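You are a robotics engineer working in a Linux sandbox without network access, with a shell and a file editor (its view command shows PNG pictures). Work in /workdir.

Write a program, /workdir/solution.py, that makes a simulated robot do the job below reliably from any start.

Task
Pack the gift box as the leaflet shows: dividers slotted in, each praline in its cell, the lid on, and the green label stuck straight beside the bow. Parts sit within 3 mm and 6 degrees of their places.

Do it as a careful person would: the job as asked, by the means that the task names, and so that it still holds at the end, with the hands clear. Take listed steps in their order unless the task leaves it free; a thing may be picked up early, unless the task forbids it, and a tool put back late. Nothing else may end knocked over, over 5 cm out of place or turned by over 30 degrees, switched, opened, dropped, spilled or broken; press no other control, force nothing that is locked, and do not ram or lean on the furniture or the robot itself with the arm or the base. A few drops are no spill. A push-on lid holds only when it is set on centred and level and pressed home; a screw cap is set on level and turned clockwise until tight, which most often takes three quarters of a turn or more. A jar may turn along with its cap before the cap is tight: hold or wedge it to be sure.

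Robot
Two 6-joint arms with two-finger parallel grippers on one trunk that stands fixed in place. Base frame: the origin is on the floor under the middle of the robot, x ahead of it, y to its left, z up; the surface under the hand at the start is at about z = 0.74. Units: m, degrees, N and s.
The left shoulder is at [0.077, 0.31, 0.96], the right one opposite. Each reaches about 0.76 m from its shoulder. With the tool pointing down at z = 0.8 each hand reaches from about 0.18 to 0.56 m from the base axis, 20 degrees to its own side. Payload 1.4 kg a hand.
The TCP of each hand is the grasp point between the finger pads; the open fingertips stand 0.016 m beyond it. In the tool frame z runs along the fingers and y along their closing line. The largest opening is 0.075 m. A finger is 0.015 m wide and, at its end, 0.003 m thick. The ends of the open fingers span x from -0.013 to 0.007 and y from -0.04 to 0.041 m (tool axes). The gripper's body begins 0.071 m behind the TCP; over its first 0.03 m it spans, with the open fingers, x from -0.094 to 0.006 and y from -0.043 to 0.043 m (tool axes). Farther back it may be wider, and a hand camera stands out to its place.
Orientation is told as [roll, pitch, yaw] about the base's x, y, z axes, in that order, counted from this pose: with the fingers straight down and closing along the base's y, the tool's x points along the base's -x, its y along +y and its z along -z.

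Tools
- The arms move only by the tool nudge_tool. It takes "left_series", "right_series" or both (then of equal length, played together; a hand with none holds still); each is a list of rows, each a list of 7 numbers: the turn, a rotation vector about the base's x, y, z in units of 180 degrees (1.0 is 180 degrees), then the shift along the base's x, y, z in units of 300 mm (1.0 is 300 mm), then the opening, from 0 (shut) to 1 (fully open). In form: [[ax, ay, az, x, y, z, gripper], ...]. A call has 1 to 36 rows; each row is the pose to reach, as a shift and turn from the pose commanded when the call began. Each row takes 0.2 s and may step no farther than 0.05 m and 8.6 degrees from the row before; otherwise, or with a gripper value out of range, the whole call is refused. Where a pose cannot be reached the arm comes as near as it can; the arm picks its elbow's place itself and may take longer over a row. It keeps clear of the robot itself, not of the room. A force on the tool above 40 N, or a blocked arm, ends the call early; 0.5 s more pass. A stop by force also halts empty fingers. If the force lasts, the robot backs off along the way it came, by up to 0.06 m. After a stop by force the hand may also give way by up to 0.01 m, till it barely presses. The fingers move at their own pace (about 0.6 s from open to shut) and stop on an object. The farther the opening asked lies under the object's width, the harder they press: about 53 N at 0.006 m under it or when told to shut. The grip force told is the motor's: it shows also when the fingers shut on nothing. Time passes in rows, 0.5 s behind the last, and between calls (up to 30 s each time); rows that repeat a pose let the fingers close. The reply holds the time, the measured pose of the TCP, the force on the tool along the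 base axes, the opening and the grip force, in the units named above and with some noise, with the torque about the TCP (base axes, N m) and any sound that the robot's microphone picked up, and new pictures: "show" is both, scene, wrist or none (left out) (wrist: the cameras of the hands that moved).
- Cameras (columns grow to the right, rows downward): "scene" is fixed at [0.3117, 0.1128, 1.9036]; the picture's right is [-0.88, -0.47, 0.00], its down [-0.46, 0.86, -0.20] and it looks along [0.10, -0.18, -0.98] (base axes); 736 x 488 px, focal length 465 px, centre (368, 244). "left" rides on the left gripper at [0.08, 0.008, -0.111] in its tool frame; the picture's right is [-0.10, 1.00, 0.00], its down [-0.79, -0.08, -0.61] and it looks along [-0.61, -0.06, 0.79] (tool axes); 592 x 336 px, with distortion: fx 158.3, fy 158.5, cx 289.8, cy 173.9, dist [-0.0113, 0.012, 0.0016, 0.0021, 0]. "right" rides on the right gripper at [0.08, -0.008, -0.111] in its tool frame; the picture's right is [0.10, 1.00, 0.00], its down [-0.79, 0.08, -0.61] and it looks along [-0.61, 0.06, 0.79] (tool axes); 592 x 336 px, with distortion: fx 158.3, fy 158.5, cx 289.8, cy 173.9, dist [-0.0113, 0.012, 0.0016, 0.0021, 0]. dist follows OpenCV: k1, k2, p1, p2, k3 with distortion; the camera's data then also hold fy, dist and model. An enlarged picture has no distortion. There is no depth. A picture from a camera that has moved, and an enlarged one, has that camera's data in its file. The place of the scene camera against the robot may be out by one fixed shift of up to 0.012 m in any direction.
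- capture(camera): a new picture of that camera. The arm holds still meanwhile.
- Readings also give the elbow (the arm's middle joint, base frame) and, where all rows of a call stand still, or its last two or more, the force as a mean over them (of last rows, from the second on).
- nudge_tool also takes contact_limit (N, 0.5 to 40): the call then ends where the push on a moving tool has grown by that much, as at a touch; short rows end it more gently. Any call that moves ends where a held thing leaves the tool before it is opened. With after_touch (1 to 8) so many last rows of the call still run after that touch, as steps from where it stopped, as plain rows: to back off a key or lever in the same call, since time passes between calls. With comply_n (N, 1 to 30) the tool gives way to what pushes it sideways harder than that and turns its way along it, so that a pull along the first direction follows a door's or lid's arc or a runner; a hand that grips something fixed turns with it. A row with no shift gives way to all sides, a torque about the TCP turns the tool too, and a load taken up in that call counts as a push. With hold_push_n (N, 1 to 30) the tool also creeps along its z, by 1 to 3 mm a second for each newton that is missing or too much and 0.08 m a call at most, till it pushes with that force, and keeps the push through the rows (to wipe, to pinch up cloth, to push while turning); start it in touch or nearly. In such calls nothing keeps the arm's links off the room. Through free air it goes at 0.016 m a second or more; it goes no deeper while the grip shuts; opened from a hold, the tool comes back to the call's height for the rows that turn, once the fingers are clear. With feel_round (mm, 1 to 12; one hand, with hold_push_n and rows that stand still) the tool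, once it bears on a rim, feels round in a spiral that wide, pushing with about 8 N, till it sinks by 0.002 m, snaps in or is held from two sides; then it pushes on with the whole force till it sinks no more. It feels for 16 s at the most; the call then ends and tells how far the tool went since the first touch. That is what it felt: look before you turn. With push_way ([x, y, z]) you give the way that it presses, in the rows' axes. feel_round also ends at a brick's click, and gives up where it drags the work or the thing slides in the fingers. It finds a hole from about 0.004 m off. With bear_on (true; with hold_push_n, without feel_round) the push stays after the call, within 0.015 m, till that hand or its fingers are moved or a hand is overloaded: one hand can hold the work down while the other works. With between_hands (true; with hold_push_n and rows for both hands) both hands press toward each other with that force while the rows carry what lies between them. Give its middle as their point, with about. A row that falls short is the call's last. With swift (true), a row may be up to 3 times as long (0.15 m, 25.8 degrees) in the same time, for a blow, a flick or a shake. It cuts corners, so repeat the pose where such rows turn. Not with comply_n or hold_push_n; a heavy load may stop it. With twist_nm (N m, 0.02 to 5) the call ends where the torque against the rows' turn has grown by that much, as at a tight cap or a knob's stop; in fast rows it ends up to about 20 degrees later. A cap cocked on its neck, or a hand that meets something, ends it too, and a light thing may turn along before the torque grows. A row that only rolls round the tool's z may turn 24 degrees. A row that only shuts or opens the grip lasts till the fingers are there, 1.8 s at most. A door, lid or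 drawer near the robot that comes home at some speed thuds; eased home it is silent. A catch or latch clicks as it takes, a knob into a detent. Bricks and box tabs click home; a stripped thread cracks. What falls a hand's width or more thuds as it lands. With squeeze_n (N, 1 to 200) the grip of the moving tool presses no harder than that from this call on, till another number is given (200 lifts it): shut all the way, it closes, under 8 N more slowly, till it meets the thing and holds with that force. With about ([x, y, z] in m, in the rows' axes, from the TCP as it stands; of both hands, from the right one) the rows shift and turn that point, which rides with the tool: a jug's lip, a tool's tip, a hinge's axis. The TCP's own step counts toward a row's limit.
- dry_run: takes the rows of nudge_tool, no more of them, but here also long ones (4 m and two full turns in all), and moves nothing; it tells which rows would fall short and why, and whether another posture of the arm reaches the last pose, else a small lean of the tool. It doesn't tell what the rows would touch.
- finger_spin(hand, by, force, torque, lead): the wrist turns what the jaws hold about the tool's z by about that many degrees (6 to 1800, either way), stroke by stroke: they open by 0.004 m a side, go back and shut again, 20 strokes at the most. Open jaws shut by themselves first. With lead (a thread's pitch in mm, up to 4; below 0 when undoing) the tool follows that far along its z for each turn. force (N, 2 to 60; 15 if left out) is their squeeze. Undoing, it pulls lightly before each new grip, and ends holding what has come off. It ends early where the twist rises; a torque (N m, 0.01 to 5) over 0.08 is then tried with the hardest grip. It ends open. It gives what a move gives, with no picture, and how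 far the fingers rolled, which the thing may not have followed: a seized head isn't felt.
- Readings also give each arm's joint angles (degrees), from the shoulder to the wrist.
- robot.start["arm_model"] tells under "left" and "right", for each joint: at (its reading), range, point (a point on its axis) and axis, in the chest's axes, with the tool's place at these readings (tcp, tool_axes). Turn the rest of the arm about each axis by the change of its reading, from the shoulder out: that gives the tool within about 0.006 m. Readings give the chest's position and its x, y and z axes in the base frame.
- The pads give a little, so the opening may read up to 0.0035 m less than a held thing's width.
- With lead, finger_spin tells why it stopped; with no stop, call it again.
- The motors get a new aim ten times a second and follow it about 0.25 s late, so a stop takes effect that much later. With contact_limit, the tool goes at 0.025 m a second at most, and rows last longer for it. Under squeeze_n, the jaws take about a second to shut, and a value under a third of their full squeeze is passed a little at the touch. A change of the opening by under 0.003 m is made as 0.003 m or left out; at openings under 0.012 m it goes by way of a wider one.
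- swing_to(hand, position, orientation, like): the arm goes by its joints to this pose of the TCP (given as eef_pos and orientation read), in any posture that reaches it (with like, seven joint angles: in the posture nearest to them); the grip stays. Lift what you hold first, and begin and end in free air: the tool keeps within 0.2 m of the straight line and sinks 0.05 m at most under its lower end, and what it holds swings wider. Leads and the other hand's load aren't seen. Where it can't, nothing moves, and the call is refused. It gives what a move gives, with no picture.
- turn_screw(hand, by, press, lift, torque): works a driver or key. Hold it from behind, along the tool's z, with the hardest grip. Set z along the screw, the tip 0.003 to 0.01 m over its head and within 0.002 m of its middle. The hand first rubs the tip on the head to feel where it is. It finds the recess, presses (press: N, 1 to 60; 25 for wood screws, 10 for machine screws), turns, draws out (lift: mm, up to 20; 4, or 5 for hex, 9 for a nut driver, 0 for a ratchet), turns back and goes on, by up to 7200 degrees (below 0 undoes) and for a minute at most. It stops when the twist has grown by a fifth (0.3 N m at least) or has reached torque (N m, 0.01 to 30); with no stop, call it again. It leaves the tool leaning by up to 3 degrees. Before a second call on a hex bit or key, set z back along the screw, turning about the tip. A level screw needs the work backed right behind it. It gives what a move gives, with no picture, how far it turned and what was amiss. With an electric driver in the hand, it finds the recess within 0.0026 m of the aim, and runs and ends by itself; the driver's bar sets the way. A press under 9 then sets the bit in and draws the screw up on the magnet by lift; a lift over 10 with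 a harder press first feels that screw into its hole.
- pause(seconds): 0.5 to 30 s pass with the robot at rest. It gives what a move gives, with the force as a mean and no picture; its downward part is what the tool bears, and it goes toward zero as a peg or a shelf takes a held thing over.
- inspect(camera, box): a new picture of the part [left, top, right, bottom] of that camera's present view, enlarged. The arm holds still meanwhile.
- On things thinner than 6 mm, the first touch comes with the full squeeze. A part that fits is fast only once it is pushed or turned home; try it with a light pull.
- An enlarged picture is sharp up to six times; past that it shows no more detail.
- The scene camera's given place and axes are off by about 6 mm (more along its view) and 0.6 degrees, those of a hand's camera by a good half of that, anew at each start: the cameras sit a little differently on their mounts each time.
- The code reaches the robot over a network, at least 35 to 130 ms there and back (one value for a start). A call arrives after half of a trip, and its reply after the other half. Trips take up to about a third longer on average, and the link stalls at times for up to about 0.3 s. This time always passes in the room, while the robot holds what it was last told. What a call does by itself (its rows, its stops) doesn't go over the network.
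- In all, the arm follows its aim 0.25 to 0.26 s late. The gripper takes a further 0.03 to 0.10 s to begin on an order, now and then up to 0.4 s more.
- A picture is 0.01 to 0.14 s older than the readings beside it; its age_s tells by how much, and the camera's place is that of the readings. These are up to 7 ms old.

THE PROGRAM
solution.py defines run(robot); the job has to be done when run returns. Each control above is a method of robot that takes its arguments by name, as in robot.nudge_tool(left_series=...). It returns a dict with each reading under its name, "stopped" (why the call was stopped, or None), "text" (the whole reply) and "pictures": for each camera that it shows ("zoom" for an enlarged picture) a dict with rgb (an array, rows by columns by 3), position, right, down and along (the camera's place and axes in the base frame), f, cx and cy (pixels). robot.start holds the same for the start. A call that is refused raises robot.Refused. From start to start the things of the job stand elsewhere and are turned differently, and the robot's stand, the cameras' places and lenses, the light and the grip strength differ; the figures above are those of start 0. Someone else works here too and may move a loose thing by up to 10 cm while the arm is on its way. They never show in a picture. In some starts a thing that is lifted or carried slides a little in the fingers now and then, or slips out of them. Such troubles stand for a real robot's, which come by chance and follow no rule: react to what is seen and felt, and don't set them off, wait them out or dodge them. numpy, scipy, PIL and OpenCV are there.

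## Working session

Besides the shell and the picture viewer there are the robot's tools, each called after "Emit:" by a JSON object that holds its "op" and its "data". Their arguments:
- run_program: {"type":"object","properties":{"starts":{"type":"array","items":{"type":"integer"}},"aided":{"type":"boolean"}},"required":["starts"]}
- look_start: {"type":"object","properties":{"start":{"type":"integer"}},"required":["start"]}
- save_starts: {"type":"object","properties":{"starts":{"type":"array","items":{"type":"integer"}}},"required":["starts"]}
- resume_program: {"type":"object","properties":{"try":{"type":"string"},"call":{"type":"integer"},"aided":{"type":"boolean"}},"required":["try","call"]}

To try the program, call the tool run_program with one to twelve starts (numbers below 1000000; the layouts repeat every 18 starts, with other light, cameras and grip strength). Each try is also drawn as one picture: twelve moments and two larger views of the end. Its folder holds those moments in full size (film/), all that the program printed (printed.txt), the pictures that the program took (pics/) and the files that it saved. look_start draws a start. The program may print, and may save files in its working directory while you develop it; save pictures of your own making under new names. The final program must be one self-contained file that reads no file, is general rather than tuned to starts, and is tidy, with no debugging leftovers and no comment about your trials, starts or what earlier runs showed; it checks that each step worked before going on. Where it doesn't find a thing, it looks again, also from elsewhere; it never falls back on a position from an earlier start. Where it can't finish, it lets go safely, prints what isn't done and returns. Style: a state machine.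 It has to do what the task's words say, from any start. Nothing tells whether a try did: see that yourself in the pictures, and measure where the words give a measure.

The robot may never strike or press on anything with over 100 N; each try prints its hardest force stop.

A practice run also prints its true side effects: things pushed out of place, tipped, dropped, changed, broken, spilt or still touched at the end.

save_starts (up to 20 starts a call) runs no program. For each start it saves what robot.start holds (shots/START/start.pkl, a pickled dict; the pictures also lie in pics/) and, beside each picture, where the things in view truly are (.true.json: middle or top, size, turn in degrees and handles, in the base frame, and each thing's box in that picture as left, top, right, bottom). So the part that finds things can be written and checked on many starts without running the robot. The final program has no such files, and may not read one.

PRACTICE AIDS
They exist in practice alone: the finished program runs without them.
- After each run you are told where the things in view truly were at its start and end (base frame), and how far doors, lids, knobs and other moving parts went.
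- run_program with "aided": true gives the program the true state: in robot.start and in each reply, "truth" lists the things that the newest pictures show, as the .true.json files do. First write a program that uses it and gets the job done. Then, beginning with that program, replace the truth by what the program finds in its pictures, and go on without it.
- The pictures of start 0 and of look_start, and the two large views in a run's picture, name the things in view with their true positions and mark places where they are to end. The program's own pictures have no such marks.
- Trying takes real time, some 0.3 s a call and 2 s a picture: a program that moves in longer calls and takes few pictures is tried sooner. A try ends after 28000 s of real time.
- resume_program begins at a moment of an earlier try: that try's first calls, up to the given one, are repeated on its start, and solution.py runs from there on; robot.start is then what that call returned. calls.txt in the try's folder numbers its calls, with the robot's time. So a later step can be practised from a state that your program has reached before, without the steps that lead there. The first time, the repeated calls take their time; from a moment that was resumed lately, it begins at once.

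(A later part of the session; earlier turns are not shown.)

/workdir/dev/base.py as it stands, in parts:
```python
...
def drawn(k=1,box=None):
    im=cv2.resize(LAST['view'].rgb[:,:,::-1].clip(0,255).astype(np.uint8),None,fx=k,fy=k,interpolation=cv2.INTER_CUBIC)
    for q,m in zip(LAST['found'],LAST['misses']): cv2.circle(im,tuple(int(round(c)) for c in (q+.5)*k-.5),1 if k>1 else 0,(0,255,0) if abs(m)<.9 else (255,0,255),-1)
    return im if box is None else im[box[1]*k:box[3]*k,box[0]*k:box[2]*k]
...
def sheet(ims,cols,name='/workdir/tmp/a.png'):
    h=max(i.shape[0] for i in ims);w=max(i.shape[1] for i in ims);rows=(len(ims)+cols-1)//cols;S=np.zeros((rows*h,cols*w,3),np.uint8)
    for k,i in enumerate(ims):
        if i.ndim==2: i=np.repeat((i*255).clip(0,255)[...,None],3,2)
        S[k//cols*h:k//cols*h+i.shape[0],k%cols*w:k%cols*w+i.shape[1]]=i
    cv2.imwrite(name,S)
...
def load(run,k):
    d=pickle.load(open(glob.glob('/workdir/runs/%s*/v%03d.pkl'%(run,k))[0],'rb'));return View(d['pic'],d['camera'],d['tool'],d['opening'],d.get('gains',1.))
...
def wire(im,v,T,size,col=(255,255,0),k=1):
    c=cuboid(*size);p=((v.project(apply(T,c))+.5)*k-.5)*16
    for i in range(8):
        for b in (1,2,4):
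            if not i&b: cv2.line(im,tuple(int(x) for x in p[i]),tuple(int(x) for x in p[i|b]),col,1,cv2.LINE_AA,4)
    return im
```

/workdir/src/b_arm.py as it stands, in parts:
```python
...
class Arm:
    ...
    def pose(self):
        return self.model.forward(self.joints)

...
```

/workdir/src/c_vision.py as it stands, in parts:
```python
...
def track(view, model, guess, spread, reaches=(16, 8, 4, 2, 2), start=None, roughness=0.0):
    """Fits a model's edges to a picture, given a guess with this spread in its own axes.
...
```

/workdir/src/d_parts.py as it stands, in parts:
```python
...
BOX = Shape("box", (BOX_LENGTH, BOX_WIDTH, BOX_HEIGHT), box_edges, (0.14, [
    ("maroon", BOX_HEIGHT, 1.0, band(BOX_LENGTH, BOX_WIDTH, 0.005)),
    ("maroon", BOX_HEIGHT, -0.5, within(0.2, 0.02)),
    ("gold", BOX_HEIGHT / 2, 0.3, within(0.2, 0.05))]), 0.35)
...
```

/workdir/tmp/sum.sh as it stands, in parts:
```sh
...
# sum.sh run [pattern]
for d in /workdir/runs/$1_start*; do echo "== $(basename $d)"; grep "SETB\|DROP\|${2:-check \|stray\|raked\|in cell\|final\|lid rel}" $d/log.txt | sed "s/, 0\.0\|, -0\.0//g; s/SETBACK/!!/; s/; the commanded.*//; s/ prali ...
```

Emit:
{"op": "run_program", "data": {"starts": [90,91,93,95,96,97,98,99,102,105,106,107]}}

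```text
start 90: the program ran to its end; ended at 1927 s after 934 calls; force stops 0; side effects: none; picture: runs/035_start90/film.png
truly, at the start (base frame, m): praline box middle [0.352, -0.109, 0.756], turned -53.0 degrees; long divider middle [0.544, -0.491, 0.752], turned -93.0 degrees; short divider middle [0.467, -0.386, 0.752], turned -3.0 degrees; short divider middle [0.464, -0.436, 0.752], turned -3.0 degrees; short divider middle [0.461, -0.486, 0.752], turned -3.0 degrees; short divider middle [0.458, -0.536, 0.752], turned -3.0 degrees; short divider middle [0.455, -0.586, 0.752], turned -3.0 degrees; dark dome praline middle [0.376, 0.103, 0.751], turned 37.0 degrees; dark dome praline middle [0.525, 0.045, 0.756], turned -93.0 degrees; white nut praline middle [0.628, 0.233, 0.754], turned 90.0 degrees; white nut praline middle [0.66, 0.162, 0.754], turned 39.0 degrees; square milk praline middle [0.435, 0.242, 0.75], turned 81.0 degrees; square milk praline middle [0.324, 0.145, 0.75], turned -130.0 degrees; pink fluted praline middle [0.582, 0.065, 0.756], turned 94.0 degrees; pink fluted praline middle [0.529, -0.089, 0.752], turned -64.0 degrees; green pistachio praline middle [0.642, 0.096, 0.755], turned -93.0 degrees
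truly, at the end (base frame, m): praline box middle [0.353, -0.157, 0.756], turned -32.0 degrees; long divider middle [0.353, -0.157, 0.753], turned 148.0 degrees; short divider middle [0.42, -0.199, 0.753], turned 58.0 degrees; short divider middle [0.386, -0.178, 0.753], turned 58.0 degrees; short divider middle [0.353, -0.157, 0.753], turned 58.0 degrees; short divider middle [0.32, -0.136, 0.753], turned 58.0 degrees; short divider middle [0.287, -0.115, 0.752], turned 58.0 degrees; dark dome praline middle [0.424, -0.224, 0.756], turned 34.0 degrees; dark dome praline middle [0.28, -0.089, 0.755], turned -109.0 degrees; white nut praline middle [0.393, -0.205, 0.754], turned 55.0 degrees; white nut praline middle [0.314, -0.11, 0.753], turned 7.0 degrees; square milk praline middle [0.346, -0.13, 0.755], turned 148.0 degrees; square milk praline middle [0.359, -0.185, 0.755], turned 148.0 degrees; pink fluted praline middle [0.38, -0.152, 0.756], turned 77.0 degrees; pink fluted praline middle [0.325, -0.163, 0.755], turned -35.0 degrees; green pistachio praline middle [0.293, -0.143, 0.755], turned -152.0 degrees
The label is stuck 3.4 mm and 0 degrees off its place.
The gift box is packed.

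start 91: the program ran to its end; ended at 2036 s after 953 calls; force stops 0; side effects: none; picture: runs/035_start91/film.png
truly, at the start (base frame, m): praline box middle [0.471, -0.16, 0.756], turned -101.0 degrees; long divider middle [0.596, -0.452, 0.752], turned -70.0 degrees; short divider middle [0.484, -0.386, 0.752], turned 20.0 degrees; short divider middle [0.501, -0.433, 0.752], turned 20.0 degrees; short divider middle [0.517, -0.48, 0.752], turned 20.0 degrees; short divider middle [0.534, -0.527, 0.752], turned 20.0 degrees; short divider middle [0.551, -0.574, 0.752], turned 20.0 degrees; dark dome praline middle [0.472, 0.08, 0.756], turned -135.0 degrees; dark dome praline middle [0.29, -0.074, 0.751], turned 72.0 degrees; white nut praline middle [0.61, 0.2, 0.754], turned -92.0 degrees; white nut praline middle [0.613, 0.155, 0.754], turned 115.0 degrees; square milk praline middle [0.326, 0.325, 0.75], turned -8.0 degrees; square milk praline middle [0.379, 0.106, 0.75], turned -80.0 degrees; pink fluted praline middle [0.549, 0.088, 0.756], turned -92.0 degrees; pink fluted praline middle [0.554, 0.017, 0.756], turned -124.0 degrees; green pistachio praline middle [0.606, 0.086, 0.755], turned -92.0 degrees
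truly, at the end (base frame, m): praline box middle [0.344, -0.206, 0.756], turned 158.0 degrees; long divider middle [0.344, -0.206, 0.753], turned -21.0 degrees; short divider middle [0.417, -0.234, 0.753], turned 68.0 degrees; short divider middle [0.381, -0.221, 0.753], turned 68.0 degrees; short divider middle [0.344, -0.206, 0.753], turned 68.0 degrees; short divider middle [0.307, -0.191, 0.752], turned 68.0 degrees; short divider middle [0.272, -0.177, 0.752], turned 68.0 degrees; dark dome praline middle [0.261, -0.152, 0.755], turned -156.0 degrees; dark dome praline middle [0.426, -0.258, 0.756], turned 78.0 degrees; white nut praline middle [0.39, -0.245, 0.754], turned -115.0 degrees; white nut praline middle [0.298, -0.166, 0.753], turned 77.0 degrees; square milk praline middle [0.332, -0.181, 0.755], turned -22.0 degrees; square milk praline middle [0.355, -0.23, 0.755], turned 158.0 degrees; pink fluted praline middle [0.318, -0.217, 0.755], turned -128.0 degrees; pink fluted praline middle [0.369, -0.195, 0.756], turned -146.0 degrees; green pistachio praline middle [0.282, -0.203, 0.755], turned -142.0 degrees
The gift box is packed.

start 93: the program ran to its end; ended at 1585 s after 721 calls; force stops 0; side effects: none; picture: runs/035_start93/film.png
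truly, at the start (base frame, m): praline box middle [0.392, -0.178, 0.756], turned -106.0 degrees; long divider middle [0.469, -0.505, 0.752], turned -114.0 degrees; short divider middle [0.433, -0.38, 0.752], turned -24.0 degrees; short divider middle [0.413, -0.425, 0.752], turned -24.0 degrees; short divider middle [0.393, -0.471, 0.752], turned -24.0 degrees; short divider middle [0.373, -0.517, 0.752], turned -24.0 degrees; short divider middle [0.352, -0.563, 0.752], turned -24.0 degrees; dark dome praline middle [0.488, 0.115, 0.756], turned 54.0 degrees; dark dome praline middle [0.478, 0.056, 0.756], turned -87.0 degrees; white nut praline middle [0.602, 0.215, 0.754], turned -90.0 degrees; white nut praline middle [0.665, 0.145, 0.749], turned -52.0 degrees; square milk praline middle [0.488, 0.216, 0.755], turned -90.0 degrees; square milk praline middle [0.488, 0.159, 0.755], turned -90.0 degrees; pink fluted praline middle [0.545, 0.102, 0.756], turned -90.0 degrees; pink fluted praline middle [0.57, 0.031, 0.756], turned -173.0 degrees; green pistachio praline middle [0.64, 0.085, 0.753], turned 68.0 degrees
truly, at the end (base frame, m): praline box middle [0.355, -0.165, 0.756], turned 152.0 degrees; long divider middle [0.355, -0.164, 0.753], turned 152.0 degrees; short divider middle [0.424, -0.2, 0.754], turned 60.0 degrees; short divider middle [0.389, -0.183, 0.753], turned 62.0 degrees; short divider middle [0.355, -0.165, 0.753], turned 62.0 degrees; short divider middle [0.32, -0.146, 0.753], turned 62.0 degrees; short divider middle [0.286, -0.127, 0.752], turned 62.0 degrees; dark dome praline middle [0.43, -0.227, 0.756], turned 78.0 degrees; dark dome praline middle [0.278, -0.101, 0.755], turned -130.0 degrees; white nut praline middle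 [0.398, -0.21, 0.754], turned -149.0 degrees; white nut praline middle [0.665, 0.145, 0.749], turned -52.0 degrees; square milk praline middle [0.488, 0.216, 0.755], turned -90.0 degrees; square milk praline middle [0.364, -0.193, 0.755], turned 152.0 degrees; pink fluted praline middle [0.329, -0.173, 0.755], turned -133.0 degrees; pink fluted praline middle [0.57, 0.031, 0.756], turned -173.0 degrees; green pistachio praline middle [0.294, -0.153, 0.755], turned 92.0 degrees
Giving up: the red dome praline is not in its cell
Not done: pack a red dome praline, pack a green pistachio praline, pack a pink fluted praline, pack a square milk praline, pack a white nut praline, put the lid on, stick the label on

start 95: the program ran to its end; ended at 1049 s after 518 calls; force stops 0; side effects: none; picture: runs/035_start95/film.png
truly, at the start (base frame, m): praline box middle [0.384, -0.087, 0.756], turned -54.0 degrees; long divider middle [0.59, -0.403, 0.752], turned -97.0 degrees; short divider middle [0.52, -0.293, 0.752], turned -7.0 degrees; short divider middle [0.514, -0.343, 0.752], turned -7.0 degrees; short divider middle [0.507, -0.392, 0.752], turned -7.0 degrees; short divider middle [0.501, -0.442, 0.752], turned -7.0 degrees; short divider middle [0.495, -0.492, 0.752], turned -7.0 degrees; dark dome praline middle [0.441, 0.136, 0.755], turned -135.0 degrees; dark dome praline middle [0.448, 0.07, 0.756], turned 31.0 degrees; white nut praline middle [0.589, 0.252, 0.754], turned -92.0 degrees; white nut praline middle [0.696, 0.16, 0.749], turned -82.0 degrees; square milk praline middle [0.454, 0.277, 0.755], turned -34.0 degrees; square milk praline middle [0.473, 0.2, 0.755], turned -92.0 degrees; pink fluted praline middle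 [0.527, 0.14, 0.756], turned -92.0 degrees; pink fluted praline middle [0.533, 0.051, 0.754], turned -13.0 degrees; green pistachio praline middle [0.609, 0.177, 0.755], turned 99.0 degrees
truly, at the end (base frame, m): praline box middle [0.331, -0.127, 0.756], turned 141.0 degrees; long divider middle [0.331, -0.127, 0.753], turned 141.0 degrees; short divider middle [0.392, -0.176, 0.753], turned 51.0 degrees; short divider middle [0.361, -0.152, 0.753], turned 51.0 degrees; short divider middle [0.331, -0.127, 0.753], turned 52.0 degrees; short divider middle [0.301, -0.102, 0.752], turned 51.0 degrees; short divider middle [0.27, -0.078, 0.752], turned 51.0 degrees; dark dome praline middle [0.395, -0.202, 0.756], turned -164.0 degrees; dark dome praline middle [0.448, 0.07, 0.756], turned 31.0 degrees; white nut praline middle [0.696, 0.16, 0.749], turned -82.0 degrees; square milk praline middle [0.334, -0.156, 0.755], turned 141.0 degrees; pink fluted praline middle [0.527, 0.14, 0.756], turned -92.0 degrees; pink fluted praline middle [0.533, 0.051, 0.754], turned -13.0 degrees; green pistachio praline middle [0.609, 0.177, 0.755], turned 99.0 degrees; green pistachio praline middle [0.686, -0.003, 0.75], turned -14.0 degrees; red cherry praline middle [0.239, -0.087, 0.756], turned 109.0 degrees
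Giving up: the red dome praline is not in its cell
Not done: pack a white nut praline, pack a pink fluted praline, pack a green pistachio praline, pack a red dome praline, pack a red dome praline, pack a green pistachio praline, pack a pink fluted praline, pack a square milk praline, pack a white nut praline, pack a dark dome praline, put the lid on, stick the label on

start 96: the program ran to its end; ended at 2154 s after 980 calls; force stops 0; side effects: none; picture: runs/035_start96/film.png
truly, at the start (base frame, m): praline box middle [0.467, -0.151, 0.756], turned -87.0 degrees; long divider middle [0.557, -0.431, 0.752], turned -83.0 degrees; short divider middle [0.462, -0.342, 0.752], turned 7.0 degrees; short divider middle [0.468, -0.391, 0.752], turned 7.0 degrees; short divider middle [0.474, -0.441, 0.752], turned 7.0 degrees; short divider middle [0.481, -0.491, 0.752], turned 7.0 degrees; short divider middle [0.487, -0.54, 0.752], turned 7.0 degrees; dark dome praline middle [0.385, 0.026, 0.751], turned 27.0 degrees; dark dome praline middle [0.385, -0.047, 0.751], turned -76.0 degrees; white nut praline middle [0.641, 0.244, 0.752], turned -64.0 degrees; white nut praline middle [0.622, 0.176, 0.754], turned 150.0 degrees; square milk praline middle [0.311, 0.191, 0.75], turned -114.0 degrees; square milk praline middle [0.416, 0.15, 0.75], turned 179.0 degrees; pink fluted praline middle [0.548, 0.113, 0.756], turned -90.0 degrees; pink fluted praline middle [0.565, 0.039, 0.756], turned -68.0 degrees; green pistachio praline middle [0.641, 0.123, 0.753], turned 49.0 degrees
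truly, at the end (base frame, m): praline box middle [0.348, -0.166, 0.756], turned 151.0 degrees; long divider middle [0.348, -0.166, 0.753], turned 151.0 degrees; short divider middle [0.417, -0.204, 0.753], turned 61.0 degrees; short divider middle [0.382, -0.185, 0.753], turned 61.0 degrees; short divider middle [0.348, -0.166, 0.753], turned 61.0 degrees; short divider middle [0.314, -0.147, 0.753], turned 61.0 degrees; short divider middle [0.28, -0.128, 0.752], turned 61.0 degrees; dark dome praline middle [0.273, -0.101, 0.755], turned 27.0 degrees; dark dome praline middle [0.422, -0.229, 0.756], turned -59.0 degrees; white nut praline middle [0.389, -0.213, 0.754], turned -79.0 degrees; white nut praline middle [0.306, -0.121, 0.753], turned 121.0 degrees; square milk praline middle [0.355, -0.194, 0.755], turned 151.0 degrees; square milk praline middle [0.34, -0.138, 0.755], turned 151.0 degrees; pink fluted praline middle [0.321, -0.174, 0.755], turned -104.0 degrees; pink fluted praline middle [0.374, -0.16, 0.756], turned -85.0 degrees; green pistachio praline middle [0.287, -0.153, 0.755], turned 31.0 degrees
Giving up: the label is not seen clearly in the fingers
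Not done: stick the label on

start 97: the program ran to its end; ended at 1806 s after 814 calls; force stops 0; side effects: none; picture: runs/035_start97/film.png
truly, at the start (base frame, m): praline box middle [0.402, -0.07, 0.756], turned -23.0 degrees; long divider middle [0.667, -0.334, 0.752], turned -93.0 degrees; short divider middle [0.588, -0.23, 0.752], turned -3.0 degrees; short divider middle [0.586, -0.28, 0.752], turned -3.0 degrees; short divider middle [0.584, -0.33, 0.752], turned -3.0 degrees; short divider middle [0.581, -0.38, 0.752], turned -3.0 degrees; short divider middle [0.579, -0.43, 0.752], turned -3.0 degrees; dark dome praline middle [0.403, 0.257, 0.751], turned -135.0 degrees; dark dome praline middle [0.305, 0.164, 0.751], turned -17.0 degrees; white nut praline middle [0.684, 0.273, 0.749], turned -1.0 degrees; white nut praline middle [0.63, 0.253, 0.754], turned -4.0 degrees; square milk praline middle [0.416, 0.42, 0.75], turned -163.0 degrees; square milk praline middle [0.497, 0.29, 0.755], turned 1.0 degrees; pink fluted praline middle [0.555, 0.193, 0.756], turned -89.0 degrees; pink fluted praline middle [0.556, 0.136, 0.756], turned -89.0 degrees; green pistachio praline middle [0.645, 0.197, 0.753], turned -46.0 degrees
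truly, at the end (base frame, m): praline box middle [0.359, -0.152, 0.756], turned -31.0 degrees; long divider middle [0.359, -0.152, 0.753], turned 149.0 degrees; short divider middle [0.426, -0.192, 0.753], turned 59.0 degrees; short divider middle [0.393, -0.172, 0.753], turned 59.0 degrees; short divider middle [0.359, -0.152, 0.753], turned 59.0 degrees; short divider middle [0.325, -0.132, 0.753], turned 59.0 degrees; short divider middle [0.291, -0.113, 0.752], turned 60.0 degrees; dark dome praline middle [0.285, -0.084, 0.755], turned 164.0 degrees; dark dome praline middle [0.432, -0.218, 0.756], turned -33.0 degrees; white nut praline middle [0.318, -0.107, 0.754], turned -62.0 degrees; white nut praline middle [0.398, -0.198, 0.754], turned -32.0 degrees; square milk praline middle [0.365, -0.178, 0.755], turned 149.0 degrees; square milk praline middle [0.351, -0.124, 0.755], turned -30.0 degrees; pink fluted praline middle [0.33, -0.158, 0.755], turned -120.0 degrees; pink fluted praline middle [0.385, -0.144, 0.756], turned -134.0 degrees; green pistachio praline middle [0.417, -0.164, 0.755], turned -90.0 degrees
The gift box is packed.

start 98: the program ran to its end; ended at 1539 s after 685 calls; force stops 0; side effects: none; picture: runs/035_start98/film.png
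truly, at the start (base frame, m): praline box middle [0.39, -0.141, 0.756], turned 58.0 degrees; long divider middle [0.587, -0.408, 0.752], turned -60.0 degrees; short divider middle [0.464, -0.364, 0.752], turned 30.0 degrees; short divider middle [0.49, -0.407, 0.752], turned 30.0 degrees; short divider middle [0.515, -0.45, 0.752], turned 30.0 degrees; short divider middle [0.54, -0.493, 0.752], turned 30.0 degrees; short divider middle [0.566, -0.536, 0.752], turned 30.0 degrees; dark dome praline middle [0.488, 0.151, 0.756], turned -90.0 degrees; dark dome praline middle [0.478, 0.096, 0.756], turned -87.0 degrees; white nut praline middle [0.666, 0.287, 0.749], turned 34.0 degrees; white nut praline middle [0.72, 0.213, 0.749], turned 92.0 degrees; square milk praline middle [0.466, 0.283, 0.755], turned -40.0 degrees; square milk praline middle [0.41, 0.111, 0.75], turned -170.0 degrees; pink fluted praline middle [0.577, 0.156, 0.756], turned 22.0 degrees; pink fluted praline middle [0.545, 0.094, 0.756], turned -90.0 degrees; green pistachio praline middle [0.692, 0.114, 0.75], turned 154.0 degrees
truly, at the end (base frame, m): praline box middle [0.363, -0.162, 0.756], turned -31.0 degrees; long divider middle [0.363, -0.162, 0.753], turned -31.0 degrees; short divider middle [0.431, -0.202, 0.753], turned 59.0 degrees; short divider middle [0.397, -0.182, 0.753], turned 59.0 degrees; short divider middle [0.363, -0.162, 0.753], turned 59.0 degrees; short divider middle [0.33, -0.141, 0.753], turned 59.0 degrees; short divider middle [0.297, -0.121, 0.752], turned 59.0 degrees; dark dome praline middle [0.437, -0.228, 0.756], turned -107.0 degrees; dark dome praline middle [0.289, -0.095, 0.755], turned -106.0 degrees; white nut praline middle [0.404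, -0.209, 0.754], turned -12.0 degrees; white nut praline middle [0.324, -0.114, 0.754], turned 60.0 degrees; square milk praline middle [0.37, -0.189, 0.755], turned -31.0 degrees; square milk praline middle [0.356, -0.135, 0.755], turned 149.0 degrees; pink fluted praline middle [0.391, -0.155, 0.756], turned -73.0 degrees; pink fluted praline middle [0.336, -0.169, 0.755], turned -106.0 degrees; green pistachio praline middle [0.423, -0.175, 0.755], turned 89.0 degrees
The gift box is packed.

start 99: the program ran to its end; ended at 1798 s after 768 calls; force stops 0; side effects: none; picture: runs/035_start99/film.png
truly, at the start (base frame, m): praline box middle [0.469, -0.128, 0.756], turned -88.0 degrees; long divider middle [0.526, -0.449, 0.752], turned -100.0 degrees; short divider middle [0.461, -0.337, 0.752], turned -10.0 degrees; short divider middle [0.452, -0.386, 0.752], turned -10.0 degrees; short divider middle [0.444, -0.435, 0.752], turned -10.0 degrees; short divider middle [0.435, -0.484, 0.752], turned -10.0 degrees; short divider middle [0.427, -0.534, 0.752], turned -10.0 degrees; dark dome praline middle [0.397, 0.143, 0.756], turned -69.0 degrees; dark dome praline middle [0.402, 0.064, 0.756], turned 79.0 degrees; white nut praline middle [0.629, 0.145, 0.749], turned 20.0 degrees; white nut praline middle [0.64, 0.223, 0.749], turned 146.0 degrees; square milk praline middle [0.441, 0.232, 0.755], turned 40.0 degrees; square milk praline middle [0.417, 0.186, 0.755], turned -86.0 degrees; pink fluted praline middle [0.477, 0.133, 0.756], turned -86.0 degrees; pink fluted praline middle [0.513, 0.057, 0.756], turned -3.0 degrees; green pistachio praline middle [0.706, 0.194, 0.75], turned 143.0 degrees
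truly, at the end (base frame, m): praline box middle [0.344, -0.156, 0.756], turned 151.0 degrees; long divider middle [0.344, -0.156, 0.753], turned 151.0 degrees; short divider middle [0.412, -0.194, 0.753], turned 61.0 degrees; short divider middle [0.379, -0.176, 0.753], turned 61.0 degrees; short divider middle [0.344, -0.156, 0.753], turned 61.0 degrees; short divider middle [0.309, -0.137, 0.753], turned 61.0 degrees; short divider middle [0.276, -0.119, 0.752], turned 61.0 degrees; dark dome praline middle [0.419, -0.221, 0.756], turned -84.0 degrees; dark dome praline middle [0.269, -0.093, 0.755], turned 66.0 degrees; white nut praline middle [0.303, -0.111, 0.753], turned -10.0 degrees; white nut praline middle [0.386, -0.201, 0.754], turned 116.0 degrees; square milk praline middle [0.337, -0.129, 0.755], turned -29.0 degrees; square milk praline middle [0.35, -0.182, 0.755], turned 151.0 degrees; pink fluted praline middle [0.316, -0.164, 0.755], turned -102.0 degrees; pink fluted praline middle [0.371, -0.149, 0.756], turned -17.0 degrees; green pistachio praline middle [0.404, -0.168, 0.755], turned 91.0 degrees
The gift box is packed.

start 102: the program ran to its end; ended at 1840 s after 785 calls; force stops 0; side effects: none; picture: runs/035_start102/film.png
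truly, at the start (base frame, m): praline box middle [0.402, -0.098, 0.756], turned 82.0 degrees; long divider middle [0.476, -0.4, 0.752], turned -72.0 degrees; short divider middle [0.366, -0.331, 0.752], turned 18.0 degrees; short divider middle [0.382, -0.378, 0.752], turned 18.0 degrees; short divider middle [0.397, -0.426, 0.752], turned 18.0 degrees; short divider middle [0.413, -0.474, 0.752], turned 18.0 degrees; short divider middle [0.428, -0.521, 0.752], turned 18.0 degrees; dark dome praline middle [0.396, 0.12, 0.756], turned 143.0 degrees; dark dome praline middle [0.378, 0.061, 0.754], turned -57.0 degrees; white nut praline middle [0.725, 0.238, 0.749], turned 97.0 degrees; white nut praline middle [0.511, 0.269, 0.752], turned 97.0 degrees; square milk praline middle [0.334, 0.29, 0.754], turned -67.0 degrees; square milk praline middle [0.351, 0.201, 0.755], turned 48.0 degrees; pink fluted praline middle [0.441, 0.164, 0.756], turned -78.0 degrees; pink fluted praline middle [0.435, 0.073, 0.754], turned -98.0 degrees; green pistachio praline middle [0.522, 0.178, 0.755], turned -154.0 degrees
truly, at the end (base frame, m): praline box middle [0.358, -0.134, 0.756], turned -19.0 degrees; long divider middle [0.358, -0.135, 0.753], turned -19.0 degrees; short divider middle [0.432, -0.159, 0.753], turned 71.0 degrees; short divider middle [0.395, -0.147, 0.753], turned 71.0 degrees; short divider middle [0.358, -0.135, 0.753], turned 71.0 degrees; short divider middle [0.321, -0.122, 0.753], turned 71.0 degrees; short divider middle [0.284, -0.11, 0.752], turned 71.0 degrees; dark dome praline middle [0.443, -0.183, 0.756], turned 138.0 degrees; dark dome praline middle [0.273, -0.086, 0.755], turned -46.0 degrees; white nut praline middle [0.31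, -0.096, 0.753], turned 77.0 degrees; white nut praline middle [0.408, -0.171, 0.754], turned 62.0 degrees; square milk praline middle [0.346, -0.111, 0.755], turned -19.0 degrees; square milk praline middle [0.37, -0.158, 0.755], turned -19.0 degrees; pink fluted praline middle [0.333, -0.146, 0.755], turned -85.0 degrees; pink fluted praline middle [0.382, -0.121, 0.756], turned -98.0 degrees; green pistachio praline middle [0.297, -0.135, 0.755], turned 162.0 degrees
The gift box is packed.

start 105: the program ran to its end; ended at 1703 s after 751 calls; force stops 0; side effects: none; picture: runs/035_start105/film.png
truly, at the start (base frame, m): praline box middle [0.331, -0.112, 0.755], turned 100.0 degrees; long divider middle [0.587, -0.415, 0.752], turned -82.0 degrees; short divider middle [0.49, -0.328, 0.752], turned 8.0 degrees; short divider middle [0.497, -0.377, 0.752], turned 8.0 degrees; short divider middle [0.505, -0.427, 0.752], turned 8.0 degrees; short divider middle [0.512, -0.476, 0.752], turned 8.0 degrees; short divider middle [0.519, -0.526, 0.752], turned 8.0 degrees; dark dome praline middle [0.489, 0.139, 0.756], turned 20.0 degrees; dark dome praline middle [0.489, 0.065, 0.755], turned 77.0 degrees; white nut praline middle [0.676, 0.187, 0.749], turned -27.0 degrees; white nut praline middle [0.595, 0.183, 0.754], turned 159.0 degrees; square milk praline middle [0.469, 0.287, 0.755], turned 67.0 degrees; square milk praline middle [0.467, 0.196, 0.755], turned -33.0 degrees; pink fluted praline middle [0.545, 0.152, 0.756], turned -90.0 degrees; pink fluted praline middle [0.547, 0.057, 0.753], turned -83.0 degrees; green pistachio praline middle [0.675, 0.087, 0.75], turned 143.0 degrees
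truly, at the end (base frame, m): praline box middle [0.357, -0.167, 0.756], turned -28.0 degrees; long divider middle [0.357, -0.167, 0.753], turned 152.0 degrees; short divider middle [0.426, -0.203, 0.753], turned 62.0 degrees; short divider middle [0.391, -0.185, 0.753], turned 62.0 degrees; short divider middle [0.357, -0.167, 0.753], turned 62.0 degrees; short divider middle [0.322, -0.149, 0.753], turned 62.0 degrees; short divider middle [0.287, -0.13, 0.752], turned 62.0 degrees; dark dome praline middle [0.434, -0.229, 0.756], turned 8.0 degrees; dark dome praline middle [0.279, -0.1, 0.756], turned -118.0 degrees; white nut praline middle [0.314, -0.122, 0.753], turned -55.0 degrees; white nut praline middle [0.398, -0.211, 0.754], turned 132.0 degrees; square milk praline middle [0.363, -0.192, 0.755], turned -27.0 degrees; square milk praline middle [0.349, -0.14, 0.755], turned -27.0 degrees; pink fluted praline middle [0.33, -0.175, 0.755], turned -118.0 degrees; pink fluted praline middle [0.384, -0.157, 0.756], turned -94.0 degrees; green pistachio praline middle [0.419, -0.177, 0.755], turned 92.0 degrees
Giving up: there is no way to reach a praline
Not done: pack a dark dome praline, put the lid on, stick the label on

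start 106: the program ran to its end; ended at 1858 s after 816 calls; force stops 0; side effects: none; picture: runs/035_start106/film.png
truly, at the start (base frame, m): praline box middle [0.408, -0.129, 0.756], turned 69.0 degrees; long divider middle [0.616, -0.45, 0.752], turned -103.0 degrees; short divider middle [0.557, -0.334, 0.752], turned -13.0 degrees; short divider middle [0.546, -0.383, 0.752], turned -13.0 degrees; short divider middle [0.535, -0.432, 0.752], turned -13.0 degrees; short divider middle [0.524, -0.48, 0.752], turned -13.0 degrees; short divider middle [0.513, -0.529, 0.752], turned -13.0 degrees; dark dome praline middle [0.317, 0.089, 0.751], turned -177.0 degrees; dark dome praline middle [0.409, 0.109, 0.751], turned 171.0 degrees; white nut praline middle [0.634, 0.258, 0.752], turned 169.0 degrees; white nut praline middle [0.602, 0.208, 0.754], turned -90.0 degrees; square milk praline middle [0.474, 0.34, 0.75], turned -159.0 degrees; square milk praline middle [0.483, 0.228, 0.755], turned 82.0 degrees; pink fluted praline middle [0.545, 0.152, 0.756], turned -90.0 degrees; pink fluted praline middle [0.553, 0.067, 0.755], turned -29.0 degrees; green pistachio praline middle [0.602, 0.152, 0.755], turned -90.0 degrees
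truly, at the end (base frame, m): praline box middle [0.355, -0.158, 0.756], turned -30.0 degrees; long divider middle [0.355, -0.158, 0.753], turned 150.0 degrees; short divider middle [0.422, -0.197, 0.753], turned 60.0 degrees; short divider middle [0.389, -0.178, 0.753], turned 60.0 degrees; short divider middle [0.355, -0.158, 0.753], turned 60.0 degrees; short divider middle [0.322, -0.138, 0.753], turned 60.0 degrees; short divider middle [0.287, -0.118, 0.752], turned 60.0 degrees; dark dome praline middle [0.43, -0.223, 0.756], turned -178.0 degrees; dark dome praline middle [0.28, -0.092, 0.755], turned 157.0 degrees; white nut praline middle [0.314, -0.111, 0.753], turned 130.0 degrees; white nut praline middle [0.396, -0.205, 0.754], turned -120.0 degrees; square milk praline middle [0.347, -0.131, 0.755], turned 149.0 degrees; square milk praline middle [0.362, -0.184, 0.755], turned -31.0 degrees; pink fluted praline middle [0.328, -0.164, 0.755], turned -121.0 degrees; pink fluted praline middle [0.381, -0.151, 0.756], turned -58.0 degrees; green pistachio praline middle [0.293, -0.147, 0.755], turned -151.0 degrees
The gift box is packed.

start 107: the program ran to its end; ended at 1554 s after 682 calls; force stops 0; side effects: none; picture: runs/035_start107/film.png
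truly, at the start (base frame, m): praline box middle [0.411, -0.224, 0.756], turned 152.0 degrees; long divider middle [0.529, -0.532, 0.752], turned -107.0 degrees; short divider middle [0.48, -0.411, 0.752], turned -17.0 degrees; short divider middle [0.465, -0.459, 0.752], turned -17.0 degrees; short divider middle [0.45, -0.507, 0.752], turned -17.0 degrees; short divider middle [0.435, -0.555, 0.752], turned -17.0 degrees; short divider middle [0.42, -0.602, 0.752], turned -17.0 degrees; dark dome praline middle [0.466, 0.017, 0.755], turned -38.0 degrees; dark dome praline middle [0.418, -0.038, 0.751], turned -14.0 degrees; white nut praline middle [0.618, 0.151, 0.754], turned -94.0 degrees; white nut praline middle [0.619, 0.106, 0.754], turned 177.0 degrees; square milk praline middle [0.445, 0.292, 0.75], turned -12.0 degrees; square milk praline middle [0.372, 0.13, 0.75], turned 76.0 degrees; pink fluted praline middle [0.554, 0.041, 0.756], turned -94.0 degrees; pink fluted praline middle [0.527, -0.027, 0.756], turned -74.0 degrees; green pistachio praline middle [0.611, 0.037, 0.755], turned -94.0 degrees
truly, at the end (base frame, m): praline box middle [0.356, -0.163, 0.756], turned 148.0 degrees; long divider middle [0.355, -0.163, 0.753], turned 147.0 degrees; short divider middle [0.421, -0.205, 0.753], turned 58.0 degrees; short divider middle [0.389, -0.184, 0.753], turned 58.0 degrees; short divider middle [0.355, -0.163, 0.753], turned 57.0 degrees; short divider middle [0.323, -0.143, 0.753], turned 57.0 degrees; short divider middle [0.29, -0.121, 0.752], turned 58.0 degrees; dark dome praline middle [0.284, -0.094, 0.755], turned -44.0 degrees; dark dome praline middle [0.426, -0.231, 0.756], turned -1.0 degrees; white nut praline middle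 [0.394, -0.212, 0.754], turned -95.0 degrees; white nut praline middle [0.316, -0.115, 0.753], turned 144.0 degrees; square milk praline middle [0.349, -0.137, 0.755], turned -33.0 degrees; square milk praline middle [0.362, -0.191, 0.755], turned -33.0 degrees; pink fluted praline middle [0.383, -0.157, 0.756], turned -111.0 degrees; pink fluted praline middle [0.329, -0.17, 0.755], turned -45.0 degrees; green pistachio praline middle [0.295, -0.15, 0.755], turned -153.0 degrees
The gift box is packed.
```

```bash
cd /workdir; for d in runs/035*; do echo "== $d"; grep "SETB\|final\|stray\|TEXT.*reach" $d/log.txt | sed "s/, 0\.0\|, -0\.0//g; s/SETBACK/!!/; s/; the commanded.*//; s/ praline//" | cut -c1-110 | awk '{k=$0; sub(/^\[[0-9]+\]/,"",k); if(c[k]++<2) print}' | head -14; done
```

```text
== runs/035_start102
[225] !! the square milk is not where it was
[353] !! the white nut is not where it was
[359] !! the white nut is not where it was
[463] !! the square milk is not where it was
[782] final 0.99 [-0.6, -0.7, -0.3, -0.2, -0.1]
== runs/035_start105
[192] !! a divider stands 15 mm high
[495] !! stopped in row 5 (left hand): the held thing left the tool
[502] stray dark dome 0.63 [-96.8, 19.4, 1.5, -3.3, 8.6, -152.7] 0
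[537] !! the dark dome is not where it was
[547] !! the fingers missed the
[587] !! the dark dome is not in its cell
[592] stray dark dome 0.38 [-96.3, 17.2, 3.3, 0.4, 2.5, -153.2] 0
[621] !! a is not to be seen
[627] stray dark dome 0.47 [-90.8, 16.5, 11.6, -4.5, -3.3, -152.8] 0
[732] !! there is no way to reach a
[734] !! there is no way to reach a
== runs/035_start106
[286] !! the square milk is not where it was
[564] !! the fingers missed the
[577] !! stopped in row 4 (left hand): the held thing left the tool
[584] stray pink fluted 0.94 [19.0, 19.3, 4.8, 0.6, 0.7, -150.2] 3
[595] !! stopped in row 4 (left hand): the held thing left the tool
[602] stray pink fluted 0.98 [19.1, 19.2, 4.6, -0.1, 1.4, -150.2] 3
[813] final 0.99 [-1.1, 0.3, -0.1, -0.3, -0.1, 0.2]
== runs/035_start107
[679] final 0.99 [0.1, -0.3, -0.2, -0.1, 0.4]
== runs/035_start90
[298] !! the white nut is not where it was
[507] !! stopped in row 14 (right hand): the held thing left the tool
[513] stray red dome 0.91 [97.1, 19.4, 1.7, 4.7, 0.7, -149.6] 5
[513] stray red dome 0.92 [-99.8, -17.2, 4.9, -6.9, 1.1, -149.5] 6
[602] !! the green pistachio is not where it was
[611] !! the green pistachio is not where it was
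[621] !! stopped in row 1 (right hand): the held thing left the tool
[638] !! stopped in row 19 (right hand): the held thing left the tool
[644] stray green pistachio 0.85 [59.0, 20.8, -0.9, 1.8, 0.9, -116.3] 4
[767] !! the label's edge is not seen clearly
[822] !! the label does not come over its place
[931] final 0.99 [-1.2, -3.1, 0.7, -0.3, -0.1, 0.2]
== runs/035_start91
[239] !! the square milk is not where it was
[357] !! the dark dome does not stay in the middle of its cell
[711] !! the red dome does not stay in the middle of its cell
[736] !! the red dome does not stay in the middle of its cell
[950] final 0.97 [-0.7, -1.3, 0.2, -0.2, -0.3, 1.0]
== runs/035_start93
[291] !! the dark dome is not where it was
[442] !! stopped in row 6 (left hand): the held thing left the tool
[614] !! the red dome does not stay in the middle of its cell
[640] !! the red dome is not in its cell
[645] stray red dome 0.77 [98.2, 20.0, 1.4, 4.9, 1.8, -150.2] 5
[645] stray red dome 0.81 [-92.6, -22.2, 2.9, -4.0, 0.4, -150.2] 6
[648] !! the red dome does not stay in the middle of its cell
[672] !! the red dome is not in its cell
[677] stray red dome 0.79 [98.0, 19.4, 1.5, 2.6, 0.6, -151.8] 5
[677] stray red dome 0.84 [-91.8, -22.9, 3.9, -5.4, 0.5, -151.7] 6
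[685] stray red dome 0.79 [98.3, 19.7, 1.2, 4.8, 2.3, -151.6] 5
[685] stray red dome 0.86 [-91.8, -23.1, 3.7, -5.3, -0.3, -151.6] 6
[693] stray red dome 0.80 [98.1, 19.6, 2.0, 4.4, 0.5, -151.6] 5
[693] stray red dome 0.87 [-90.8, -23.0, 5.0, -3.4, -1.5, -151.6] 6
== runs/035_start95
[29] !! the box is not where it was
[34] TEXT right hand out of reach, approached as far as the arm can: row 15 (row 15: the arm would meet the ro
[37] TEXT right hand out of reach, approached as far as the arm can: row 1 (row 1: the arm would meet the robo
[39] TEXT right hand out of reach, approached as far as the arm can: row 1 (row 1: the arm would meet the robo
[55] !! the fingers missed the box
[119] !! a divider stands 12 mm high
[279] !! a divider stands 15 mm high
[313] !! the white nut is not where it was
[400] TEXT right hand out of reach, approached as far as the arm can: row 5 (row 5: the arm would meet the rob
[402] TEXT right hand out of reach, approached as far as the arm can: row 1 (row 1: the arm would meet the rob
[404] TEXT right hand out of reach, approached as far as the arm can: row 1 (row 1: the arm would meet the rob
[413] !! the red dome does not go into its cell
[419] TEXT right hand out of reach, approached as far as the arm can: row 4 (row 4: the arm would meet the rob
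[432] !! the red dome does not go into its cell
== runs/035_start96
[84] !! a divider stands 15 mm high
[319] !! stopped in row 4 (right hand): the held thing left the tool
[381] !! stopped in row 4 (right hand): the held thing left the tool
[387] !! the dark dome does not stay in the middle of its cell
[510] !! the fingers missed the
[689] !! stopped in row 1 (right hand): the held thing left the tool
[695] !! the red dome is not in its cell
[700] stray red dome 0.79 [-94.6, -25.5, 5.9, -8.9, -6.3, -150.6] 6
[703] !! the red dome is not in its cell
[708] stray red dome 0.78 [-94.1, -25.0, 6.2, -6.6, -4.1, -150.8] 6
[716] stray red dome 0.90 [95.3, 17.3, 6.6, 1.6, 0.2, -150.9] 5
[716] stray red dome 0.78 [-93.0, -24.6, 7.1, -2.9, 0.1, -150.9] 6
[724] stray red dome 0.90 [95.2, 17.4, 6.8, 2.7, 0.2, -150.8] 5
[724] stray red dome 0.74 [-93.8, -24.7, 6.9, -6.9, -1.1, -150.7] 6
== runs/035_start97
[387] !! the white nut is not where it was
[609] !! the green pistachio is not where it was
[615] !! the green pistachio is not where it was
[811] final 0.99 [-0.1, -0.1, 0.5, -0.3, -0.1, 0.1]
== runs/035_start98
[496] !! the pink fluted is not where it was
[682] final 0.98 [-0.6, 0.2, 0.3, -0.3, -0.1, 0.5]
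== runs/035_start99
[19] !! the looks at the box do not agree
[36] !! the looks at the box do not agree
[765] final 0.99 [-0.1, -0.3, 0.2, -0.2, -0.1, 0.3]
```

```bash
cd /workdir; cat > tmp/lg.sh <<'E'
#!/bin/bash
# lg.sh run_start from to [exclude]
grep -v "${4:-settle\|STATE choose}" /workdir/runs/$1/log.txt | awk -F'[][]' -v a=$2 -v b=$3 '$2>=a && $2<=b' | sed "s/, -\?0\.0\]/]/; s/, -\?0\.0, -\?0\.0//; s/ praline//; s/; the commanded.*//; s/STATE \([a-z_]*\) .*/>\1/" | cut -c1-${W:-130}
E
chmod +x tmp/lg.sh; tmp/lg.sh 035_start105 178 192; echo; tmp/lg.sh 035_start96 66 84; echo; tmp/lg.sh 035_start95 103 119; echo; tmp/lg.sh 035_start95 266 279
```

```text
[180] measure box 0.70 [353.2, -160.3, 740.4, -0.1, -0.2, 151.0]
[186] measure box 0.70 [352.5, -160.8, 740.8, 0.1, -0.0, 150.9]
[190] entered [0.2, 2.6, 19.4, 0.4, 0.4, -0.2] -1.0 -1.0
[191] swept [0.9, -0.3, 15.5] [-0.9, -0.6, 3.1]
[192] height [1.2, -0.4, 14.7] [0.5, 0.6, 4.4]
[192] SETBACK a divider stands 15 mm high
[192] >recover

[66] pinch 0.0013
[67] >show_divider
[70] shown 0.83 0.90 [-2.4, 0.4, -2.1, 0.0, 0.3, -0.9] [-2.5, -3.9, 1.4, -0.0, 0.2]
[70] >insert_divider
[73] measure box 0.52 [359.9, -160.5, 740.2, -0.0, -0.5, 150.1]
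[73] recognise box 0.53 0.58 [356.2, -158.4, 740.2, -0.0, -0.5, 150.1]
[75] measure box 0.54 [359.7, -160.7, 740.1, 0.3, -0.3, 150.1]
[75] recognise box 0.51 0.46 [346.2, -152.9, 740.1, 0.4, -0.4, 150.1]
[78] measure box 0.54 [359.3, -161.4, 739.8, 0.6, -0.8, 149.9]
[78] recognise box 0.44 0.50 [340.0, -150.1, 740.0, 0.6, -0.9, 149.9]
[82] entered [-0.1, 0.6, 20.3, 0.4, -0.2, 0.3] -1.0 1.0
[83] swept [0.1, 1.2, 14.8, -0.2, 0.0, 0.1] [-0.7, -0.6, 6.9]
[84] height [-0.5, 1.7, 14.7, 0.4, 0.5, 0.2] [-0.1, 0.0, 9.2]
[84] SETBACK a divider stands 15 mm high
[84] >recover

[105] shown 0.79 0.83 [-2.3, 0.2, -0.7, -0.0, -0.7, 0.7] [8.0, -2.0, 2.1, 0.0, -1.1]
[105] >insert_divider
[108] measure box 0.66 [338.0, -118.6, 741.6, 0.4, 0.4, 140.2]
[110] measure box 0.63 [337.4, -117.0, 741.8, 0.7, 0.4, 140.3]
[113] measure box 0.63 [335.1, -115.1, 741.7, 0.7, -0.0, 139.7]
[117] entered [4.6, 1.2, 19.4, 0.2, -0.3, 0.2] -1.0 1.0
[118] swept [5.4, 2.2, 12.0, -0.1, 0.1] [0.1, 0.7, 5.9]
[119] height [4.3, 2.6, 11.6, 0.1, 0.1, 0.1] [0.0, -0.7, 9.4]
[119] SETBACK a divider stands 12 mm high
[119] >recover

[266] >show_divider
[269] shown 0.80 0.83 [-0.9, 0.0, -3.4, -0.1, 0.3, -0.2] [6.6, -1.9, 1.1, 0.0, -1.0]
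[269] >insert_divider
[272] measure box 0.78 [332.4, -114.4, 741.7, 0.1, -0.0, 138.0]
[275] measure box 0.77 [331.1, -115.3, 741.5, 0.2, 0.0, 138.3]
[277] entered [1.1, -2.0, 19.2, 0.0, 0.3] -1.0 1.0
[278] swept [0.2, -1.2, 15.9, -0.1, 0.3] [0.7, 0.3, 4.8]
[279] height [0.2, -1.1, 15.3, -0.1, 0.3] [-0.7, 0.3, 8.4]
[279] SETBACK a divider stands 15 mm high
[279] >recover
```

```bash
cd /workdir; tmp/lg.sh 035_start105 180 190 STATE; echo; tmp/lg.sh 035_start96 75 82 "STATE\|recog"; echo; tmp/lg.sh 035_start95 110 117 STATE; python3 - <<'E'
import sys,re,glob,numpy as np
R=[]
for d in sorted(glob.glob('/workdir/runs/03[45]*')):
  L=open(d+'/log.txt').read()
  for i,m in enumerate(re.finditer(r'entered (\[.*?\]) (\S+) (\S+)\n.*swept (\[.*?\]) (\[.*?\])\n.*height (\[.*?\]) (\[.*?\])',L)):
    e,w,o,s,f,h,g=[eval(x) for x in m.groups()]
    R.append((i==0,e[0]*w,e[1]*o,e[5],s[1]*o,s[2],f[2],h[2]))
R=np.array(R);np.set_printoptions(precision=1,suppress=True)
print(R[R[:,0]==1][:,1:]); S=R[R[:,0]==0][:,1:]; print(np.percentile(S,[0,10,50,90,100],axis=0)); print(S[S[:,5]>1.5])
E
```

```text
[180] measure box 0.70 [353.2, -160.3, 740.4, -0.1, -0.2, 151.0]
[180]   settle [-3.    0.9  -7.18] [ 0.25 -0.17  0.66]
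[181]   settle [0.16 0.55 0.76] [ 0.67 -1.23  0.18]
[182]   settle [1.01 0.67 3.55] [ 0.28 -0.31  0.15]
[183]   settle [0.71 0.47 2.96] [ 0.19 -0.26  0.05]
[184]   settle [0.19 0.65 1.29] [ 0.15 -0.12  0.06]
[186] measure box 0.70 [352.5, -160.8, 740.8, 0.1, -0.0, 150.9]
[186]   settle [-2.25  2.65 -3.37] [-1.9   1.33  0.01]
[187]   settle [-1.64 -0.62 -0.87] [-0.05  0.29 -0.04]
[188]   settle [ 0.77 -0.31  0.74] [ 0.05 -0.34  0.05]
[189]   settle [-0.94 -1.01 -0.01] [-0.03 -0.07 -0.24]
[190] entered [0.2, 2.6, 19.4, 0.4, 0.4, -0.2] -1.0 -1.0

[75] measure box 0.54 [359.7, -160.7, 740.1, 0.3, -0.3, 150.1]
[75]   settle [ 1.62  1.5  -4.65] [0.33 0.16 0.47]
[76]   settle [0.24 0.42 0.85] [0.19 0.12 0.27]
[78] measure box 0.54 [359.3, -161.4, 739.8, 0.6, -0.8, 149.9]
[78]   settle [-0.68 -2.81 -5.01] [ 1.11  1.05 -0.5 ]
[79]   settle [-0.92 -1.71 -4.35] [-0.06  0.68 -0.27]
[80]   settle [-1.2  -2.03 -2.94] [-0.38  0.54 -0.05]
[81]   settle [-0.9  -1.92 -1.56] [-0.36  0.39 -0.35]
[82] entered [-0.1, 0.6, 20.3, 0.4, -0.2, 0.3] -1.0 1.0

[110] measure box 0.63 [337.4, -117.0, 741.8, 0.7, 0.4, 140.3]
[110]   settle [-3.41  0.8  -6.41] [0.03 0.27 0.22]
[111]   settle [-0.32 -0.18  0.87] [ 0.48 -0.45  0.12]
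[113] measure box 0.63 [335.1, -115.1, 741.7, 0.7, -0.0, 139.7]
[113]   settle [-2.25 -3.9  -3.05] [ 0.9   0.98 -0.61]
[114]   settle [-2.87 -1.99 -1.61] [-0.06  0.66 -0.24]
[115]   settle [-2.55 -1.77 -1.59] [-0.25  0.43 -0.11]
[116]   settle [-2.52 -1.37 -0.87] [-0.11  0.3  -0.2 ]
[117] entered [4.6, 1.2, 19.4, 0.2, -0.3, 0.2] -1.0 1.0
[[-1.9 -0.6 -0.  -0.5  6.6  0.7  3.6]
 [ 2.9 -1.4  0.2  0.4  6.4  0.9  4.7]
 [-0.  -1.8  0.1  0.5  7.   0.1  5. ]
 [-2.3 -1.3 -0.   0.9  8.3 -0.1  3.7]
 [ 2.5 -1.   0.1  0.1  7.  -0.3  4.3]
 [ 0.3 -0.8 -0.2  0.7  8.3  1.5  4.2]
 [-1.1 -1.5  0.   1.   8.5  0.   4.8]
 [ 1.5 -1.7  0.1  1.8  7.8  0.2  3.5]
 [ 0.7 -1.4  0.   1.9  8.7 -0.2  5.5]
 [ 0.  -1.3  0.1  2.1  6.4  0.6  4. ]
 [-1.4 -2.1 -0.1  0.   7.3  0.5  4.1]
 [-4.6  1.2  0.2  2.2 12.   5.9 11.6]
 [ 0.1  0.6  0.3  1.2 14.8  6.9 14.7]
 [ 1.  -1.3  0.1  2.5  7.7  1.   3.8]
 [-1.  -1.6  0.1  2.9  9.5  0.1  5.1]
 [ 3.  -1.2 -0.2  1.   7.2  0.3  4.2]]
[[-2.2 -2.6 -0.4 -1.2  4.2 -1.3  2.2]
 [-1.4 -2.  -0.2 -0.4  6.  -0.9  2.9]
 [-0.7 -1.4  0.   0.5  7.  -0.2  4.1]
 [ 0.1 -1.   0.1  1.4  8.3  0.5  5.2]
 [ 1.5 -0.5  0.3  3.3 15.9  4.8 15.3]]
[[-0.2 -2.6 -0.2  0.3 15.5  3.1 14.7]
 [-1.1 -2.  -0.  -1.2 15.9  4.8 15.3]]
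```

```bash
cd /workdir; python3 - <<'E'
exec(open('/workdir/dev/base.py').read())
import re
ims=[]
for run,ks in (('035_start96',(73,75,78)),('035_start95',(108,110,113))):
    L=open('/workdir/runs/%s/log.txt'%run).read(); ms={int(a):eval(b) for a,b in re.findall(r'\[(\d+)\] measure box [\d.]+ (\[.*\])',L)}
    for k in ks:
        v=load(run,k);b=ms[k];B=pose(np.array(b[:3])/1e3,b[3:]); f=track(v,BOX.edges,B,[.005]*3+[1.5]*3,(2,2)); im=drawn(); ims.append(wire(im,v,B,BOX.size)); print(np.sqrt(np.diag(f.covariance))[:3]*1e3)
sheet(ims,3)
E
```

```text
[0.35 0.09 0.33]
[5.   0.09 0.29]
[5.   0.11 0.26]
[0.22 0.14 0.38]
[0.13 0.1  0.29]
[0.11 0.11 0.28]
```

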